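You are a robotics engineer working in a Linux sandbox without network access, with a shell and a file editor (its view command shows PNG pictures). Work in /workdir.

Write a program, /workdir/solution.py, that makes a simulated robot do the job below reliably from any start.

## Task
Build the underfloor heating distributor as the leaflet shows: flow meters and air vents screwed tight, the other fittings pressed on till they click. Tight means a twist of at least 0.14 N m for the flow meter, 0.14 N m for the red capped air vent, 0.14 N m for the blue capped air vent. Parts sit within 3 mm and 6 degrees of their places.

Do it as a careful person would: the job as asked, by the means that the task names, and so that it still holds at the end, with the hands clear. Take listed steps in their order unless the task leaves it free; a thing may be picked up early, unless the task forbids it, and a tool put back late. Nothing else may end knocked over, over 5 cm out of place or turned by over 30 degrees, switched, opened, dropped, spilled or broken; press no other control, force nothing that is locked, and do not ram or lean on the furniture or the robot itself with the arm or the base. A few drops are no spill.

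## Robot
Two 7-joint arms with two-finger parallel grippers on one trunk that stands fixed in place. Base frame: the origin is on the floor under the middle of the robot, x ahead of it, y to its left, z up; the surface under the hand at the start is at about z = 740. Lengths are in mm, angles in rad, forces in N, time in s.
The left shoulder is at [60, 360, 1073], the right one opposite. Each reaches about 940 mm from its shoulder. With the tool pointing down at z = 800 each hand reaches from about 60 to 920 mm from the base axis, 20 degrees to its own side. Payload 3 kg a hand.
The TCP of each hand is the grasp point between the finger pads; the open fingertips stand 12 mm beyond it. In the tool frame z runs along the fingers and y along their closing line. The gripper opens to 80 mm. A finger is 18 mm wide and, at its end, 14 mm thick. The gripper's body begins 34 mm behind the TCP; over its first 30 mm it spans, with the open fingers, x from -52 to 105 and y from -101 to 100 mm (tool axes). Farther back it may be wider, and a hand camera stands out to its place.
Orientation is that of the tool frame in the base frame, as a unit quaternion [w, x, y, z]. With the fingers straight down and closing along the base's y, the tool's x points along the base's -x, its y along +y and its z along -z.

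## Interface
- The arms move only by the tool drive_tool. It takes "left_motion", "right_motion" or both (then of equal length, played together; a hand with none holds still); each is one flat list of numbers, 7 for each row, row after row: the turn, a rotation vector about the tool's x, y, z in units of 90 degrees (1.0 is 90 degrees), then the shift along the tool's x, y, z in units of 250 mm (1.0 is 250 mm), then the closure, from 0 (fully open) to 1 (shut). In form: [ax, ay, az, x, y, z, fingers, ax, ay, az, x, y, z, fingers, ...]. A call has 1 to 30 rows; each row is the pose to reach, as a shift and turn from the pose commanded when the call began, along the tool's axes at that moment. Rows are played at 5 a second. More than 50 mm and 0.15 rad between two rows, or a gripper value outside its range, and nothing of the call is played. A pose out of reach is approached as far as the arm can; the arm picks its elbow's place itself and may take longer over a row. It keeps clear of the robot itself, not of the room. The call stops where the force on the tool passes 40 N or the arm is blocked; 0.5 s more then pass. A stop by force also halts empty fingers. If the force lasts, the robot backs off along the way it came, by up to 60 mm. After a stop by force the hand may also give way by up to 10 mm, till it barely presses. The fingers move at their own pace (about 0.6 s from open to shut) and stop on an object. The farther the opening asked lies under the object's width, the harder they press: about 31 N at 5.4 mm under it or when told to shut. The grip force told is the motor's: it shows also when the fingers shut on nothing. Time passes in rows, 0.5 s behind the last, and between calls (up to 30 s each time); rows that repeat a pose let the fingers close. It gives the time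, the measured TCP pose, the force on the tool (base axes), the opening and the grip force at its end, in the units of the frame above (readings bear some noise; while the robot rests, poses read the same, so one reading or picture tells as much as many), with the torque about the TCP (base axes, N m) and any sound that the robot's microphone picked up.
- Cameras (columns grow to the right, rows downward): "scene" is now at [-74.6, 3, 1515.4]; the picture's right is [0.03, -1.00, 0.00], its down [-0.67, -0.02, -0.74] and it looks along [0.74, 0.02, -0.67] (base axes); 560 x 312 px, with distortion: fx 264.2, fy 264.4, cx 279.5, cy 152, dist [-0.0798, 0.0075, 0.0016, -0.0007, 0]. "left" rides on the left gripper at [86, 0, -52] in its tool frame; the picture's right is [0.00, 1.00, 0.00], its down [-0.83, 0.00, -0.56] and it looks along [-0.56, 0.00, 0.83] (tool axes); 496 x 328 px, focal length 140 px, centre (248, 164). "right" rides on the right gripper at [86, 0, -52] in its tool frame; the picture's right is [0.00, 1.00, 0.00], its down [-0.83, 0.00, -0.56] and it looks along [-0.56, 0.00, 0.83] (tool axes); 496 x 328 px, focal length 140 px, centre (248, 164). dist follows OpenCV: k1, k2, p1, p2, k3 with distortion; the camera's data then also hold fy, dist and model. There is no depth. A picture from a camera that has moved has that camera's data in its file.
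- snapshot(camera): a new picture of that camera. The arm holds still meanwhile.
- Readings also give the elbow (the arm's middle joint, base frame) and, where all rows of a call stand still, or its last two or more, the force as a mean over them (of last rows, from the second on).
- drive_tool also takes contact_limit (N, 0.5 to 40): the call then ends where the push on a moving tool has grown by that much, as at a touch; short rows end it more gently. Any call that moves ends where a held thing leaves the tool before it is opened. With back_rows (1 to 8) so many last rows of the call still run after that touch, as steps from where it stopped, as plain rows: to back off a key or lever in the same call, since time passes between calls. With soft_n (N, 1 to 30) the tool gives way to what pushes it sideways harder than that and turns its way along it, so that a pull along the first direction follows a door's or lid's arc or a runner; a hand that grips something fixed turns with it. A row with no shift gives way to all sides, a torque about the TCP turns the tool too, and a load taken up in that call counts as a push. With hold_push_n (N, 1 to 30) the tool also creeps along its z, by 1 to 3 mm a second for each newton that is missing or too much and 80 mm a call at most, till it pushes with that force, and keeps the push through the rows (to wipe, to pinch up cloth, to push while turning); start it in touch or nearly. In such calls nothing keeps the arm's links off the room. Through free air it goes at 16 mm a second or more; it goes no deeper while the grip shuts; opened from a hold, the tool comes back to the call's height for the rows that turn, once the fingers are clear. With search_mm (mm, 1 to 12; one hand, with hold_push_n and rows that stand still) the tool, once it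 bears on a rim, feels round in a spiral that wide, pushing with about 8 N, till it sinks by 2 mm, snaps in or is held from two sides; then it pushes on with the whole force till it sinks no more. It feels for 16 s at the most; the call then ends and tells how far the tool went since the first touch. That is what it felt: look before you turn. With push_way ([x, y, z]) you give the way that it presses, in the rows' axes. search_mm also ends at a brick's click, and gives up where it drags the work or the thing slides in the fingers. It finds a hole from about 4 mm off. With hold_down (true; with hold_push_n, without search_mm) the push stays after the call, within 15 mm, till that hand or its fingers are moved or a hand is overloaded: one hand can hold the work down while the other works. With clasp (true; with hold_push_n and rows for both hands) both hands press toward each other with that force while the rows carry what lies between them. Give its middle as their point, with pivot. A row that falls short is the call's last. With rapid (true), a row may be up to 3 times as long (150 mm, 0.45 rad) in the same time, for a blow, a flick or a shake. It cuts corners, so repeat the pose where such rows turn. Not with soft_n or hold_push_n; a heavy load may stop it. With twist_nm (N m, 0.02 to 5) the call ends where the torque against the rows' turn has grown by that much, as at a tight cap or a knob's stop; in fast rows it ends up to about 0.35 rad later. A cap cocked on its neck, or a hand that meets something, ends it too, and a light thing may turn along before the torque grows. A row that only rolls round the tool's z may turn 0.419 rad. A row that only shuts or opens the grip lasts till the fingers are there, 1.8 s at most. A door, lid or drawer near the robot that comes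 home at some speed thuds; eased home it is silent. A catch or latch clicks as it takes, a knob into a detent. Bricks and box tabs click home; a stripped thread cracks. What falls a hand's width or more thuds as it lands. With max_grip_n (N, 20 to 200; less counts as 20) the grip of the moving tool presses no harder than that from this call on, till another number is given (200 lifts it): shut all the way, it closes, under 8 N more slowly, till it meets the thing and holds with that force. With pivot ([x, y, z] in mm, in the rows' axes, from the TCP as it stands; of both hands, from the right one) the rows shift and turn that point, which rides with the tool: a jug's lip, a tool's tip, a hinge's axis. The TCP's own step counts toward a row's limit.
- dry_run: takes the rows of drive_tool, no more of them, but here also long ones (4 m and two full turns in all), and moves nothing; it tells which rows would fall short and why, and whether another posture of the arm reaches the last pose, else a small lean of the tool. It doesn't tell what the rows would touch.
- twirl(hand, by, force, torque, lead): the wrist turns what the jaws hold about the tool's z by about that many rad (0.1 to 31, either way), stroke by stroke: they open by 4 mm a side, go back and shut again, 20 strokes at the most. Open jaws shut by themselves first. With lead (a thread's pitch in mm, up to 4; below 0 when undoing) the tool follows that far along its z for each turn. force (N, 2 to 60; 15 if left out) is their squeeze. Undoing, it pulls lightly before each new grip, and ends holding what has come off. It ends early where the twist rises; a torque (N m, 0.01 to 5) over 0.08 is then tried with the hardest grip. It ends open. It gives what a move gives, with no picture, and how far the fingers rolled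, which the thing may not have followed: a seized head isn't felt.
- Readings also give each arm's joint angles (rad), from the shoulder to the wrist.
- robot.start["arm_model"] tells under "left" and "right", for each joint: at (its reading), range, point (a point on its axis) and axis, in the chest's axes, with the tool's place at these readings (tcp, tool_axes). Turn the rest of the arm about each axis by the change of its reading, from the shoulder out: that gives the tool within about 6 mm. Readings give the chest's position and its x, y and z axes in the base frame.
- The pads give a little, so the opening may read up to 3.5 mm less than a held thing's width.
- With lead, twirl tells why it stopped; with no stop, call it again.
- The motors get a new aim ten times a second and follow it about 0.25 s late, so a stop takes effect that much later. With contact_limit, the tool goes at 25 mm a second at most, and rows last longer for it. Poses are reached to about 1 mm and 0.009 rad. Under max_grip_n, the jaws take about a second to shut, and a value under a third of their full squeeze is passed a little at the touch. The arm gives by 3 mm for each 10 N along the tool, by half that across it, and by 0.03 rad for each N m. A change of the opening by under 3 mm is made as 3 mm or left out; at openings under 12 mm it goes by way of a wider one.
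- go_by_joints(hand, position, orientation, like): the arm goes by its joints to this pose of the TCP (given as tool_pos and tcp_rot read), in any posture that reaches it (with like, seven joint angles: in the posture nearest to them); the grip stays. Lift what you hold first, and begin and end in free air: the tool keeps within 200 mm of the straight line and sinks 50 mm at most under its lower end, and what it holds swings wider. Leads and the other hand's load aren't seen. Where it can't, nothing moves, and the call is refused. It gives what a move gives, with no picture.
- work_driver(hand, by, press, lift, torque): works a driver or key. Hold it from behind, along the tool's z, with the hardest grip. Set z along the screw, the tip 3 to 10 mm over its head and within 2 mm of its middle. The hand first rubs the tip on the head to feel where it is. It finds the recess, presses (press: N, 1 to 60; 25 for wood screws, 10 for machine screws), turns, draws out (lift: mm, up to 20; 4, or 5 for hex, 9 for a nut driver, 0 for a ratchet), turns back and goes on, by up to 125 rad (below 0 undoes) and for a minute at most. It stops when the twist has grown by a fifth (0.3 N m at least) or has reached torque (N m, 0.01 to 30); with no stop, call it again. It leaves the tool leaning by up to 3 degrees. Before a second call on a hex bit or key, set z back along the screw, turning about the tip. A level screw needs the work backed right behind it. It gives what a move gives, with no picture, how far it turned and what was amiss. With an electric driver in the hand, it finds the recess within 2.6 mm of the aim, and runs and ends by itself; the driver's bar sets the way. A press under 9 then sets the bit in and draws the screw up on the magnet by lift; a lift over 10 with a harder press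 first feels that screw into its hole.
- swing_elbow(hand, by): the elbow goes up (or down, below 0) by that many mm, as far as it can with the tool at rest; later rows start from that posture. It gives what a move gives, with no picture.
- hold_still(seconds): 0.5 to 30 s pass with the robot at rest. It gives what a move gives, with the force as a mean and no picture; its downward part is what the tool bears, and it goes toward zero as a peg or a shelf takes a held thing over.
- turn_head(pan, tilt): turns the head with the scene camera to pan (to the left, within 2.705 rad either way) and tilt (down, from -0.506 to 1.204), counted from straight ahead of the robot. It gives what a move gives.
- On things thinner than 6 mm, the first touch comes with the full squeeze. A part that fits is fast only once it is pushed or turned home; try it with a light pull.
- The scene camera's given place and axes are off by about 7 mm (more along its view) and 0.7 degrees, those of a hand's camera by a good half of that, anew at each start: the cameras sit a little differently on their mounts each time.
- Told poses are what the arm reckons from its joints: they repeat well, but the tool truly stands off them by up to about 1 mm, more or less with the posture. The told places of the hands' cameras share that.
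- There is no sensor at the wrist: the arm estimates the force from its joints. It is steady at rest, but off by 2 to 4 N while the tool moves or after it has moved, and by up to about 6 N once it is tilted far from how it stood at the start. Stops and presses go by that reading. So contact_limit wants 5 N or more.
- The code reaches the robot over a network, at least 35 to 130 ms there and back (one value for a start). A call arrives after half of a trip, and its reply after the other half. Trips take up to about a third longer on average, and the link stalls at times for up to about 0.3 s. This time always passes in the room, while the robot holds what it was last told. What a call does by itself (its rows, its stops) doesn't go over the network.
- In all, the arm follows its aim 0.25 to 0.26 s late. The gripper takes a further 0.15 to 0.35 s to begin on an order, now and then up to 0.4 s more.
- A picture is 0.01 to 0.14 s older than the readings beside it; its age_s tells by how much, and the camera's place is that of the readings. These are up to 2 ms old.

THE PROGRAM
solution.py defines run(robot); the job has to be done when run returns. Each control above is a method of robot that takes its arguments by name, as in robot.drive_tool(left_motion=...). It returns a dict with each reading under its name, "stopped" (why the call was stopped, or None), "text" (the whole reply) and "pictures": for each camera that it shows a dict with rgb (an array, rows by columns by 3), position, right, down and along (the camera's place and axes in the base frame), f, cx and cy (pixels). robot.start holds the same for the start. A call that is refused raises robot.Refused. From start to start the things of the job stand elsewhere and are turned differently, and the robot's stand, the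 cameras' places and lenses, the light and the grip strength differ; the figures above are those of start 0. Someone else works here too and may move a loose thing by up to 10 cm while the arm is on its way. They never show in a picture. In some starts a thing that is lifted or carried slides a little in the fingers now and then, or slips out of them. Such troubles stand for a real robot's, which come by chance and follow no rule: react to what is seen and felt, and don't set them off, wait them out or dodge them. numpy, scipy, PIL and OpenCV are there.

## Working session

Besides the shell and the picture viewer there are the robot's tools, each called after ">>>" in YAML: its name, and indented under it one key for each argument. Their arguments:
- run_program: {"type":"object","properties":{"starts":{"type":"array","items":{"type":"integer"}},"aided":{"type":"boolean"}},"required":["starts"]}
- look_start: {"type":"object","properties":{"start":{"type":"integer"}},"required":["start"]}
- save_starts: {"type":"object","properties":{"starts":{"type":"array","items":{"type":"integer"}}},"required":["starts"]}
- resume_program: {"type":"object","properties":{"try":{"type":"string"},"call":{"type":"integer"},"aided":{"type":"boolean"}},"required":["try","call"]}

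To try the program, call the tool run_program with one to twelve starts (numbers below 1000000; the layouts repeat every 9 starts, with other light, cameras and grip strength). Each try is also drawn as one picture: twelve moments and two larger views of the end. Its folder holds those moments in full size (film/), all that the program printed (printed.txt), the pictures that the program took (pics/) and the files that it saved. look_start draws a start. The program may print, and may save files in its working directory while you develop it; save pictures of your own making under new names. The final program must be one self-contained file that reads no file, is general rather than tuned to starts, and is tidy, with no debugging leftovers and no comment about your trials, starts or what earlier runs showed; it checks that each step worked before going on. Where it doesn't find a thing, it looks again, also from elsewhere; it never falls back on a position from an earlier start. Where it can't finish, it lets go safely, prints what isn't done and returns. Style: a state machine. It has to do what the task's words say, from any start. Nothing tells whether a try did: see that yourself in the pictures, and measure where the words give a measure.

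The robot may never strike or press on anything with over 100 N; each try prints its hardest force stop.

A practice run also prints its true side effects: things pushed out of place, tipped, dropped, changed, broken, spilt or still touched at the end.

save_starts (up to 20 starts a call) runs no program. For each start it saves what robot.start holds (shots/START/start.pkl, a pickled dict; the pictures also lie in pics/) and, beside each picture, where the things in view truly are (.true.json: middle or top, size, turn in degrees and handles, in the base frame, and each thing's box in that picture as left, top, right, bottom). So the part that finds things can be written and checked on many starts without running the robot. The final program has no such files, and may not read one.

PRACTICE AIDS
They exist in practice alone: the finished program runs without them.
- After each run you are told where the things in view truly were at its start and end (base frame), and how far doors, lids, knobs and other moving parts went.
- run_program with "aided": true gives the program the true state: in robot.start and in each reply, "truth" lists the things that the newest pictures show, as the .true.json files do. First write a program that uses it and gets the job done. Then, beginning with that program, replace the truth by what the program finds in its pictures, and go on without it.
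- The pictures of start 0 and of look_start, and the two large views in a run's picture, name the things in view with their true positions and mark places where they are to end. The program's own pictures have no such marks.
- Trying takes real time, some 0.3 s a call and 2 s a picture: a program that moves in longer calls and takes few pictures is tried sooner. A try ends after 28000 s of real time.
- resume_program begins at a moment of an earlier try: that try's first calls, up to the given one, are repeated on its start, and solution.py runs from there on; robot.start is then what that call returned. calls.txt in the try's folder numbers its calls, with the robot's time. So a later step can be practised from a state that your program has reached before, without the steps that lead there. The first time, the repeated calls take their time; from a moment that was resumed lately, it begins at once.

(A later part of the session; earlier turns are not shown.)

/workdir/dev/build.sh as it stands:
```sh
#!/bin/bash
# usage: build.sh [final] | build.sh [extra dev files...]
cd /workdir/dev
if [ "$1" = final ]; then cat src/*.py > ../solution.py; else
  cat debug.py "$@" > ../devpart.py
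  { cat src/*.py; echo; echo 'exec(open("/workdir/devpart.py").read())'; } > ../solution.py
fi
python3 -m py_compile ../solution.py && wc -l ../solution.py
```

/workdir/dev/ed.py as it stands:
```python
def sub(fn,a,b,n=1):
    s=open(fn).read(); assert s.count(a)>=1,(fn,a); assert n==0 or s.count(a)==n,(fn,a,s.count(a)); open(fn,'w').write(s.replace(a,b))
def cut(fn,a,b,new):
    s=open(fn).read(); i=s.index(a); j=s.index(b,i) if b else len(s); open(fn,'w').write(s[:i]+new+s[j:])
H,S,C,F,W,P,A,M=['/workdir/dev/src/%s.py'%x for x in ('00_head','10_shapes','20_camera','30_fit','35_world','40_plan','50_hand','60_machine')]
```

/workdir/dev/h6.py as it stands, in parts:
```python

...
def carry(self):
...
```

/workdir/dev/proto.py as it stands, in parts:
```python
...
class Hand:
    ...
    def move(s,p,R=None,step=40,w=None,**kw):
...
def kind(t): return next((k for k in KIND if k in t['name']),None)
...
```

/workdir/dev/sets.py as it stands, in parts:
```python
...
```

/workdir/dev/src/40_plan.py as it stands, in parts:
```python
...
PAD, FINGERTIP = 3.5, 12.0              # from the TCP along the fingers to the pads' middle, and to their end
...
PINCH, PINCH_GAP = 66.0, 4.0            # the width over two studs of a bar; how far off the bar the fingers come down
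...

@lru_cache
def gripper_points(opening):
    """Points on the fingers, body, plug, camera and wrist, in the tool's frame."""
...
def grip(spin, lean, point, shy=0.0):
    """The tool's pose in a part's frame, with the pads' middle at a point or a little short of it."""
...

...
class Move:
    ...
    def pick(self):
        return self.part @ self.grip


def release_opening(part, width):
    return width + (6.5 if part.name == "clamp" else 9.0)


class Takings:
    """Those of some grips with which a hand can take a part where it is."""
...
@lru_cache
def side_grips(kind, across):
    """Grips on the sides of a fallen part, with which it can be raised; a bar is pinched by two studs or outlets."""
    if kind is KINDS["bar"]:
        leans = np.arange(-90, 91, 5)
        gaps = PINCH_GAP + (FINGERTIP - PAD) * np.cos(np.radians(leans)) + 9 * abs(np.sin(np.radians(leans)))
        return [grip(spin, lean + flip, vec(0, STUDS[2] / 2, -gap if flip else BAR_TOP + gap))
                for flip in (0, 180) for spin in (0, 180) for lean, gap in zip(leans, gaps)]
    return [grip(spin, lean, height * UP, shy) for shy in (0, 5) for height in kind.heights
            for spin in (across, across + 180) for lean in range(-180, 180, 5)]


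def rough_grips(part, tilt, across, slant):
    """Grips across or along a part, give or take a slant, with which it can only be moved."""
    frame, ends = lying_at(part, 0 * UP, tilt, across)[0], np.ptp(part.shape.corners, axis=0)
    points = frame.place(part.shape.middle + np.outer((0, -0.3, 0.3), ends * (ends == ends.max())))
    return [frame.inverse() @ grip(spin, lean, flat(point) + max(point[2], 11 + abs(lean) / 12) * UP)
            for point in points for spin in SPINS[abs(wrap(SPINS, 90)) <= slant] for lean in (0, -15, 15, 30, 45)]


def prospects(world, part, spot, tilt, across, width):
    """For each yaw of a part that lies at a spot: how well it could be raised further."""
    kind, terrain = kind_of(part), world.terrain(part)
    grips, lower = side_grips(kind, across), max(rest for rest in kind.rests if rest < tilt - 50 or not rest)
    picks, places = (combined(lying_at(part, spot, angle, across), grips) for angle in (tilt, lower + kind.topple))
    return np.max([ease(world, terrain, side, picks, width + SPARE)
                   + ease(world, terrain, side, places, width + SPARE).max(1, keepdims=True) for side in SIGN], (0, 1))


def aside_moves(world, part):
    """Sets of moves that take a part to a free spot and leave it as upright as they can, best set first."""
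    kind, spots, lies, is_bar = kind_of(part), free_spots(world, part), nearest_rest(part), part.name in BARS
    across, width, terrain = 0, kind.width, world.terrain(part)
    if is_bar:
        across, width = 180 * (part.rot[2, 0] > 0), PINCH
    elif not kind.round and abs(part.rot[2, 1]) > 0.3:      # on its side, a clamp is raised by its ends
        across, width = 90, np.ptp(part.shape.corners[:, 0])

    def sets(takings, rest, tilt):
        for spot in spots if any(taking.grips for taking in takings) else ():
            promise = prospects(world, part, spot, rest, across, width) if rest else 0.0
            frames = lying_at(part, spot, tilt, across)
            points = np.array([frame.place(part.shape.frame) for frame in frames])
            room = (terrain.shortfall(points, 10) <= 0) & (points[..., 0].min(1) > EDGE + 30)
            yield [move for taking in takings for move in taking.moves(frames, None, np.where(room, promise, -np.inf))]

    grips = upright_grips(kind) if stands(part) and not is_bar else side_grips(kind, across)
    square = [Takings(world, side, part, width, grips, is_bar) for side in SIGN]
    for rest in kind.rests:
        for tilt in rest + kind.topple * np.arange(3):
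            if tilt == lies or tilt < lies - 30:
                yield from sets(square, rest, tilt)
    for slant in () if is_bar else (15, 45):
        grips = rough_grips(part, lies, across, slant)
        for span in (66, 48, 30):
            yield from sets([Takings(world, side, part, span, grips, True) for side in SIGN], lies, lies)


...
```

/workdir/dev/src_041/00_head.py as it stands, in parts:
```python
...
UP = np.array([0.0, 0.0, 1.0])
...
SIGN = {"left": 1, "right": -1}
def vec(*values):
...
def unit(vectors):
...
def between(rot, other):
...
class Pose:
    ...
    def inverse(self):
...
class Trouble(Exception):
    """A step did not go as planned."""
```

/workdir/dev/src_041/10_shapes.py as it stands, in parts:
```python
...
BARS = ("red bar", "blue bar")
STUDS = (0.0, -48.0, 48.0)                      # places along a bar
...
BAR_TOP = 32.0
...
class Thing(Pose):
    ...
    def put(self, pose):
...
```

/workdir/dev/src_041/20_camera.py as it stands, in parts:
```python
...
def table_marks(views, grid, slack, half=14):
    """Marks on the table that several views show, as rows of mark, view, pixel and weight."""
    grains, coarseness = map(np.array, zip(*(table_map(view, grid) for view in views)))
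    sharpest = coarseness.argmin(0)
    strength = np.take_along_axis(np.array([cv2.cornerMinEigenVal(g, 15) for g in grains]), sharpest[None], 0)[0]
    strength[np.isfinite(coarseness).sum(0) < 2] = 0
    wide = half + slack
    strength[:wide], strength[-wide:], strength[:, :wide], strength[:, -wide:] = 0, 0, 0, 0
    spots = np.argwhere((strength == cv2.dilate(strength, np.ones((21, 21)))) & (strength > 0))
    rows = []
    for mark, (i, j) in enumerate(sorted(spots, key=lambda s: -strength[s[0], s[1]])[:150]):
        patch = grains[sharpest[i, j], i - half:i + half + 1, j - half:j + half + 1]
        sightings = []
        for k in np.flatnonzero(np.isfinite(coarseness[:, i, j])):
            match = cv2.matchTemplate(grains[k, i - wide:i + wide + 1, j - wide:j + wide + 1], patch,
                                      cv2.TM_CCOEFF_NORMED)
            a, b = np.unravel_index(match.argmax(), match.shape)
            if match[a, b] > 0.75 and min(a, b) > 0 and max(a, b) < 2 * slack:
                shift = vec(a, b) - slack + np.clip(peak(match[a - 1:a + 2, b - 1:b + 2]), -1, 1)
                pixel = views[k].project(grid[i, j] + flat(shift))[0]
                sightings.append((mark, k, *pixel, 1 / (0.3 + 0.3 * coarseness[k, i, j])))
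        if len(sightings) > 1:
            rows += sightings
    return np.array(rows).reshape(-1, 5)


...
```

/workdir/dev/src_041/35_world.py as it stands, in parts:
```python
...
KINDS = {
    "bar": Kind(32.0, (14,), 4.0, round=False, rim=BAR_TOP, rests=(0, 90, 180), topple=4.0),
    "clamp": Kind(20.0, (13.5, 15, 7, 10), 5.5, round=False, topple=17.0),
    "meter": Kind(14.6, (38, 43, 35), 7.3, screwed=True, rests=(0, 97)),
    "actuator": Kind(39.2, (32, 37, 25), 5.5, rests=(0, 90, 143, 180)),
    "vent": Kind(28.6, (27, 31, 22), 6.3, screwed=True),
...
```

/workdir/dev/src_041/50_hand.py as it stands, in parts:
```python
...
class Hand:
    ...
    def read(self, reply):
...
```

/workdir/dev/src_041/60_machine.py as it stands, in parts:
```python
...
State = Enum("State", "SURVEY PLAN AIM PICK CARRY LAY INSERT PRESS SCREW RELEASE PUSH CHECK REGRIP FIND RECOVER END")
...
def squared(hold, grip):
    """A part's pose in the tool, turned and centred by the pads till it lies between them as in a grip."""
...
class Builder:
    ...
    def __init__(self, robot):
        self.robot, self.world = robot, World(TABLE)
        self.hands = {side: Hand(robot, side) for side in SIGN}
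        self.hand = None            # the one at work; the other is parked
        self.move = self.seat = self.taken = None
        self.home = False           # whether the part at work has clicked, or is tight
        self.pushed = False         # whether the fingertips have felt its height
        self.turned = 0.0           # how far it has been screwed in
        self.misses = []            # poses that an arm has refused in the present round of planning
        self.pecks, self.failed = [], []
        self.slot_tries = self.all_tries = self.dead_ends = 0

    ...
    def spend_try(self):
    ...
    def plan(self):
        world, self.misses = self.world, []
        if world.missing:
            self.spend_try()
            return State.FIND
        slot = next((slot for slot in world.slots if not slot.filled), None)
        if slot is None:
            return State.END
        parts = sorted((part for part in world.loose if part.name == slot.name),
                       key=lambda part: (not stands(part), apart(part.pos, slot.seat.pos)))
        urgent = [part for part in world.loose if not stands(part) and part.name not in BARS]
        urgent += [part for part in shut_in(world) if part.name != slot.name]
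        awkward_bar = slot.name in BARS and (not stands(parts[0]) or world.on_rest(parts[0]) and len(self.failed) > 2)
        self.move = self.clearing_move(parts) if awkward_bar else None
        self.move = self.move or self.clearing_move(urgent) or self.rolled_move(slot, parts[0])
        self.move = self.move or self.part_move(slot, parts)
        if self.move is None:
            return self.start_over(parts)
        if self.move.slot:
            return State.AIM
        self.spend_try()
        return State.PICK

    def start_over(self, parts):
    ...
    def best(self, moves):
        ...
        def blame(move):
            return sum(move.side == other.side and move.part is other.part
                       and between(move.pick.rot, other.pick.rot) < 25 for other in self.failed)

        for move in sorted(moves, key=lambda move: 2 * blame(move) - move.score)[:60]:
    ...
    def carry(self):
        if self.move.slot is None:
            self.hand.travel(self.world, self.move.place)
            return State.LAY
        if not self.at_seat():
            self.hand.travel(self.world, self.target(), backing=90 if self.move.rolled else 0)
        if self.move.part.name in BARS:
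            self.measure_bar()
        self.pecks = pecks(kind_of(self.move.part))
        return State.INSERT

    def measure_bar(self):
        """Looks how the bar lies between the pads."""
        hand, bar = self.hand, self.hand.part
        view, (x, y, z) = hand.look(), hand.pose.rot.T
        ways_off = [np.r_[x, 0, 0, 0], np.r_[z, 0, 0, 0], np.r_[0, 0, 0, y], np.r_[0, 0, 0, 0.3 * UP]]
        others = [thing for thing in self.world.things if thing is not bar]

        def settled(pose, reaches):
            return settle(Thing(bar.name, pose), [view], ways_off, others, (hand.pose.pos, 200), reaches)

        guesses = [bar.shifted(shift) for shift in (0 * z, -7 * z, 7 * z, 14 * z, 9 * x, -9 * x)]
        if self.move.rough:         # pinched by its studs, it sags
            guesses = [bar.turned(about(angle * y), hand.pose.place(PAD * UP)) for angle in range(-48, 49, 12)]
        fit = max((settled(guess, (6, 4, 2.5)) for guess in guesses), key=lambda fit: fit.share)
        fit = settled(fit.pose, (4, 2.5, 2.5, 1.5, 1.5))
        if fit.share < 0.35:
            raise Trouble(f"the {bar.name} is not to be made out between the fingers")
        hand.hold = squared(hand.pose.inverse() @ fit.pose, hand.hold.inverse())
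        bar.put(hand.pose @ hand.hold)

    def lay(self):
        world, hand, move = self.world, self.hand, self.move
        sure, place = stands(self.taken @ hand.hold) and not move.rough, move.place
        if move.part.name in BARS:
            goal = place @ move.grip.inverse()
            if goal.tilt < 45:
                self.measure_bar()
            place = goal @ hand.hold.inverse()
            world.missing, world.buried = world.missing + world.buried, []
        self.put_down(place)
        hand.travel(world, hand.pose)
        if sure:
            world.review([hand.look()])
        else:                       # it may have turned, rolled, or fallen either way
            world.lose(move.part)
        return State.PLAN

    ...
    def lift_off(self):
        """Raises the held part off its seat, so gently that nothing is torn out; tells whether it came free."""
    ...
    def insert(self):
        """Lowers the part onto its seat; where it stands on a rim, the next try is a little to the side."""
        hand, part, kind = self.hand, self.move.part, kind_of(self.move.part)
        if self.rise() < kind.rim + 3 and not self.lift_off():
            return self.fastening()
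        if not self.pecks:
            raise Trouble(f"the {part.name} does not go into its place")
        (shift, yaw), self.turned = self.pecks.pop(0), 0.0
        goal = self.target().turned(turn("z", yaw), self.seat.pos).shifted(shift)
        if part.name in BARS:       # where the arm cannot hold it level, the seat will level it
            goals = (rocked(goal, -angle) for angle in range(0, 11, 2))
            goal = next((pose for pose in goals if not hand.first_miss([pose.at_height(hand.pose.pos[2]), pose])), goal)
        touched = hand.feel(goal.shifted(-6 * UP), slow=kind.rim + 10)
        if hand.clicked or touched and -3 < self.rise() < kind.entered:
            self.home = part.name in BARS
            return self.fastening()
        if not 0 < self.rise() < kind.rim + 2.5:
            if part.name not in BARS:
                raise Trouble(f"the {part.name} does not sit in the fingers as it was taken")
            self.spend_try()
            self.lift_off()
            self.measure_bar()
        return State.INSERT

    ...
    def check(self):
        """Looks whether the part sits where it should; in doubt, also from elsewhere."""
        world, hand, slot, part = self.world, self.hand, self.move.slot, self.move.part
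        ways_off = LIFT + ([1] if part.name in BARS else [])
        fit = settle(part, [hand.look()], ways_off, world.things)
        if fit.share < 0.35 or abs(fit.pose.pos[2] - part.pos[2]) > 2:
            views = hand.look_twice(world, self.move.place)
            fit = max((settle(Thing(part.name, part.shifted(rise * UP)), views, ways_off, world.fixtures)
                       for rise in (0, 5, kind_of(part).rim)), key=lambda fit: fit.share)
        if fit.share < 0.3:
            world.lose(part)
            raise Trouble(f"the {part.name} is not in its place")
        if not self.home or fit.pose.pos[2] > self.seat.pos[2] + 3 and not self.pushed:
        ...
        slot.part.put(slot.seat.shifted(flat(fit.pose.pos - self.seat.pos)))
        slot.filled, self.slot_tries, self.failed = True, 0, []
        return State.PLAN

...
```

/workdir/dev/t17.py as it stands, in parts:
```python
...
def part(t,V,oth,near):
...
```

```bash
cd /workdir/dev; cat > /tmp/e.py <<'EOF'
from ed import *
sub(A,'''        rows = []
        for pose, opening in zip(poses, openings):
            step = self.pose.inverse() @ pose
            rows += [*Rotation.from_matrix(step.rot).as_rotvec(degrees=True) / 90, *step.pos / 250, 1 - opening / 80]
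''','''        rows, turned = [], np.zeros(3)
        for pose, opening in zip(poses, openings):
            step = self.pose.inverse() @ pose
            short = Rotation.from_matrix(step.rot).as_rotvec(degrees=True)      # past half a turn, go on the same way
            turned = min(short, short - 360 * unit(short + 1e-12), key=lambda way: np.linalg.norm(way - turned))
            rows += [*turned / 90, *step.pos / 250, 1 - opening / 80]
''')
cut(P,'''@lru_cache
def side_grips''','def rough_grips','''def pinches(least_lean):
    """Grips on two studs or outlets of a bar, with the fingers leaning so far or farther from their axes."""
    leans = [lean for lean in range(-90, 91, 5) if abs(lean) >= least_lean]
    gaps = PINCH_GAP + (FINGERTIP - PAD) * np.cos(np.radians(leans)) + 9 * abs(np.sin(np.radians(leans)))
    return [grip(spin, lean + flip, vec(0, STUDS[2] / 2, -gap if flip else BAR_TOP + gap))
            for flip in (0, 180) for spin in (0, 180) for lean, gap in zip(leans, gaps)]


@lru_cache
def side_grips(kind, across, level):
    """Grips on the sides of a fallen part, with which it can be raised; on level studs, slanting fingers slip."""
    if kind is KINDS["bar"]:
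        return pinches(75 if level else 0)
    return [grip(spin, lean, height * UP, shy) for shy in (0, 5) for height in kind.heights
            for spin in (across, across + 180) for lean in range(-180, 180, 5)]


''')
sub(P,'''    grips, lower = side_grips(kind, across), max(rest for rest in kind.rests if rest < tilt - 50 or not rest)
''','''    grips = side_grips(kind, across, tilt == 90)
    lower = max(rest for rest in kind.rests if rest < tilt - 50 or not rest)
''')
sub(P,'''side_grips(kind, across)
    square''','''side_grips(kind, across, abs(part.tilt - 90) < 20)
    square''')
sub(P,'''    for slant in () if is_bar else (15, 45):
''','''    if is_bar:
        yield from sets([Takings(world, side, part, width, pinches(0), True) for side in SIGN], lies, lies)
    for slant in () if is_bar else (15, 45):
''')
sub(P,'''        return self.part @ self.grip

''','''        return self.part @ self.grip

    @property
    def goal(self):
        """The part's pose where it is let go."""
        return self.place @ self.grip.inverse()

''')
sub(M,'''        self.pecks, self.failed = [], []
''','''        self.pecks = []
        self.failed, self.asides = [], []       # the moves since the last slot was filled that failed, or went aside
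''')
sub(M,'''            return State.AIM
        self.spend_try()
''','''            return State.AIM
        self.asides.append(self.move)
        self.spend_try()
''')
sub(M,'''            return sum(move.side == other.side and move.part is other.part
                       and between(move.pick.rot, other.pick.rot) < 25 for other in self.failed)
''','''            failures = sum(move.side == other.side and move.part is other.part
                           and between(move.pick.rot, other.pick.rot) < 25 for other in self.failed)
            repeats = sum(move.slot is None and move.part is other.part
                          and between(move.goal.rot, other.goal.rot) < 25 for other in self.asides)
            return failures + repeats
''')
sub(M,'''slot.filled, self.slot_tries, self.failed = True, 0, []''','''slot.filled, self.slot_tries, self.failed, self.asides = True, 0, [], []''')
sub(M,'''        if self.move.part.name in BARS:
            self.measure_bar()
        self.pecks''','''        if self.move.part.name in BARS and not self.measure_bar():
            raise Trouble(f"the {self.move.part.name} is not to be made out between the fingers")
        self.pecks''')
sub(M,'''"""Looks how the bar lies between the pads."""''','''"""Looks how the bar lies between the pads; tells whether that could be made out."""''')
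sub(M,'''        if fit.share < 0.35:
            raise Trouble(f"the {bar.name} is not to be made out between the fingers")
        hand.hold = squared(hand.pose.inverse() @ fit.pose, hand.hold.inverse())
        bar.put(hand.pose @ hand.hold)
''','''        if fit.share > 0.35:
            hand.hold = squared(hand.pose.inverse() @ fit.pose, hand.hold.inverse())
            bar.put(hand.pose @ hand.hold)
        return fit.share > 0.35
''')
sub(M,'''            goal = place @ move.grip.inverse()
            if goal.tilt < 45:
                self.measure_bar()
            place = goal @ hand.hold.inverse()
''','''            if move.goal.tilt < 45:
                self.measure_bar()
            place = move.goal @ hand.hold.inverse()
''')
sub(M,'''            self.lift_off()
            self.measure_bar()
        return State.INSERT
''','''            self.lift_off()
            return State.CARRY
        return State.INSERT
''')
EOF
python3 /tmp/e.py; grep -n "side_grips" src/*.py t*.py | head -20; ./build.sh h6.py; awk 'length>120' src/*.py
```

```text
src/40_plan.py:223:def side_grips(kind, across):
src/40_plan.py:245:    grips, lower = side_grips(kind, across), max(rest for rest in kind.rests if rest < tilt - 50 or not rest)
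src/40_plan.py:268:    grips = upright_grips(kind) if stands(part) and not is_bar else side_grips(kind, across)
1979 ../solution.pyTraceback (most recent call last):
  File "/tmp/e.py", line 1, in <module>
    from ed import *
ModuleNotFoundError: No module named 'ed'
```

```bash
cd /workdir/dev; python3 - <<'EOF'
s=open('/tmp/e.py').read()
i=s.index("sub(M,'''            self.lift_off()\n            self.measure_bar()")
open('/workdir/dev/e_tmp.py','w').write(s[:i])
EOF
python3 e_tmp.py; grep -n "side_grips" src/*.py t*.py | head -20; ./build.sh h6.py; awk 'length>120' src/*.py; cat t58.py t60.py
```

```text
src/40_plan.py:236:def side_grips(kind, across, level):
src/40_plan.py:255:    grips = side_grips(kind, across, tilt == 90)
src/40_plan.py:279:    grips = upright_grips(kind) if stands(part) and not is_bar else side_grips(kind, across, abs(part.tilt - 90) < 20)
1998 ../solution.py
__name__='x'; exec(open('barset.py').read())
def P_(p): return '%s%s' % (p.pos.round(1), tool_angles(p.rot).round(1))
for run,n,name,t in groups(tuple(sys.argv[1:]) or ('039',)):
    vs=[pk(run,n+k) for k in range(3)]; w=vs[0].world; part=[p for p in w.missing if p.name==name][0]; t0=time.time()
    cache='/workdir/runs/%s/sight_%d.pk'%(run,n)
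    if not os.path.exists(cache):
        f=w.sighting(part,Search(vs,w.things)); pickle.dump(f and (f.pose.pos,f.pose.rot),open(cache,'wb'))
    f=pickle.load(open(cache,'rb'))
    if not f: print(run,n,'not seen'); continue
    part.put(Pose(*f)); w.missing.remove(part); w.loose.append(part); w.review(vs); w.missing=[]
    slot=[s for s in w.slots if s.name==name][0]
    fm=fitting_moves(w,slot,part) if stands(part) else []
    am=next(filter(None,aside_moves(w,part)),[])
    out='%s %d %s | fit %d'%(run[-7:],n,T_(part),len(fm))
    if fm: m=max(fm,key=lambda m:m.score); out+=' %s %.1f %s'%(m.side,m.score,tool_angles(m.place.rot).round())
    out+=' | aside %d'%len(am)
    if am: m=max(am,key=lambda m:m.score); out+=' %s %.1f %s -> %s tilt %d'%(m.side,m.score,tool_angles(m.pick.rot).round(),tool_angles(m.place.rot).round(),(m.place@m.grip.inverse()).tilt)
    else: out+=' spots %d hemmed %s'%(len(free_spots(w,part)),hemmed_in(w,part))
    print(out,flush=True)
exec(open('sets.py').read())
def P_(p): return '%s%s' % (p.pos.round(0), tool_angles(p.rot).round(0))
run,call=sys.argv[1],int(sys.argv[2])
f=[f for f in sorted(glob.glob('/workdir/runs/%s/plan_*.pk'%run)) if int(f[-7:-3])<=call][-1]; print(f)
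w=unpack(pickle.load(open(f,'rb'))['world']); part=[p for p in w.loose if p.name==sys.argv[3]][0]; print(T_(part), part.rot[:,2])
k=0
for ms in aside_moves(w,part):
    if ms:
        k+=1; print('set',len(ms))
        for m in sorted(ms,key=lambda m:-m.score)[:int(sys.argv[4])]: print('  ',m.side,'%.1f'%m.score,P_(m.pick),P_(m.place),'tilt %d'%(m.place@m.grip.inverse()).tilt)
        if k>=int(sys.argv[5]): break
```

```bash
cd /workdir/dev; time python3 t58.py 039 2>&1 | cut -c1-220
```

```text
start56 35 blue bar [ 853.3 -328.9  760.3] tilt 90.0 yaw 89.0 | fit 0 | aside 11 right 14.3 [-1. 10.  0.] -> [15. 10.  0.] tilt 90
start56 46 blue bar [ 498.2 -140.8  760.5] tilt 90.0 yaw 104.4 | fit 0 | aside 2 left 4.8 [-166.   -0.   -0.] -> [-165.  -90.    0.] tilt 0
start56 53 blue bar [ 505.3 -138.6  758.2] tilt 0.0 yaw 14.9 | fit 6 right 6.7 [ 90. -10.  -0.] | aside 287 right 8.0 [15. -0.  0.] -> [15. -0.  0.] tilt 0
start56 69 red bar [874.4 264.  760.2] tilt 90.0 yaw 82.6 | fit 0 | aside 4 left 6.4 [-7. 10. -0.] -> [-165.  -80.   -0.] tilt 0
start56 75 red bar [ 529.5 -102.6  760.3] tilt 90.0 yaw -74.6 | fit 0 | aside 8 right 6.8 [15.  0.  0.] -> [165. -90.   0.] tilt 0
start56 88 red bar [ 507.7 -107.4  758.2] tilt 0.0 yaw 14.8 | fit 1 right -1.3 [-90. -22.   0.] | aside 294 right 8.0 [15. -0.  0.] -> [15. -0.  0.] tilt 0
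start57 37 blue bar [ 858.9 -219.3  760.3] tilt 90.0 yaw 90.8 | fit 0 | aside 6 right 13.8 [ 1. 15.  0.] -> [-15.  15.   0.] tilt 89
start58 37 blue bar [ 857.2 -316.8  762.5] tilt 90.0 yaw -99.5 | fit 0 | aside 7 right 6.6 [-10.   5.   2.] -> [-165.  -85.   -0.] tilt 0
start58 54 blue bar [ 488.7 -116.7  760.2] tilt 90.0 yaw -104.6 | fit 0 | aside 3 right 5.0 [165.  -0.  -0.] -> [165. -90.   0.] tilt 0
start58 69 blue bar [ 509.5 -122.8  781.4] tilt 180.0 yaw -15.1 | fit 0 | aside 1 right 9.1 [165.  35.  -0.] -> [165. -55.  -0.] tilt 89
start59 31 blue bar [ 876.6 -323.4  760.1] tilt 90.0 yaw -98.9 | fit 0 | aside 0 spots 5 hemmed True
start59 49 blue bar [ 517.4 -201.8  760.1] tilt 90.0 yaw -104.8 | fit 0 | aside 12 right 6.8 [-15.   0.   0.] -> [-165.  -90.    0.] tilt 0
start59 56 blue bar [ 503.7 -197.2  758. ] tilt 0.0 yaw 0.3 | fit 6 right 6.5 [ 90. -10.   0.] | aside 176 right 8.0 [ 0. -0.  0.] -> [ 0. -0.  0.] tilt 0
start59 69 red bar [847.8 135.3 762.6] tilt 97.1 yaw -162.5 | fit 0 | aside 0 spots 5 hemmed False
start60 31 blue bar [ 882.2 -323.8  760.2] tilt 90.0 yaw -92.1 | fit 0 | aside 4 right 6.3 [-2. 10.  0.] -> [165. -80.   0.] tilt 0
start60 42 blue bar [ 867.  -330.3  757.8] tilt 0.0 yaw 12.0 | fit 0 | aside 33 right 7.4 [12. 15.  0.] -> [ 0. 15.  0.] tilt 0
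start60 48 blue bar [ 501.8 -198.6  757.8] tilt 0.0 yaw 0.0 | fit 6 right 6.5 [ 90. -10.  -0.] | aside 105 right 8.0 [ 0. -0.  0.] -> [ 0. -0.  0.] tilt 0
start60 63 red bar [929.6 232.1 765.8] tilt 0.0 yaw 0.0 | fit 0 | aside 13 left 5.7 [ 0. 35.  0.] -> [-15.  35.   0.] tilt 0
start60 75 red bar [495.1 102.6 757.8] tilt 0.0 yaw -14.5 | fit 1 left -0.0 [ 90. -22.   0.] | aside 187 left 8.0 [-14.  -0.   0.] -> [-15.  -0.   0.] tilt 0
start61 34 blue bar [ 860.1 -316.1  760.8] tilt 90.0 yaw 90.6 | fit 0 | aside 12 right 14.1 [ 0. 15.  1.] -> [-15.  15.   0.] tilt 90
start62 34 blue bar [ 798.4 -189.9  827. ] tilt 126.1 yaw 155.6 | fit 0 | aside 4 right 11.4 [ 4. -9. 23.] -> [-15.  30.   0.] tilt 90
start63 34 blue bar [ 855.5 -313.2  773.7] tilt 130.2 yaw 166.8 | fit 0 | aside 0 spots 5 hemmed True
start63 44 blue bar [ 522.9 -169.6  759.9] tilt 90.0 yaw -91.9 | fit 0 | aside 11 right 6.7 [-2.  0.  0.] -> [-165.  -90.    0.] tilt 0
start64 39 blue bar [ 811.8 -335.3  781.2] tilt 180.0 yaw -174.1 | fit 0 | aside 39 right 17.8 [6. 0. 0.] -> [ 0. -0.  0.] tilt 179
start64 61 blue bar [ 808.3 -334.4  781.2] tilt 180.0 yaw -173.9 | fit 0 | aside 36 right 17.8 [6. 0. 0.] -> [ 0. -0.  0.] tilt 179
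real	0m38.124s
user	0m54.219s
sys	0m1.216s
```

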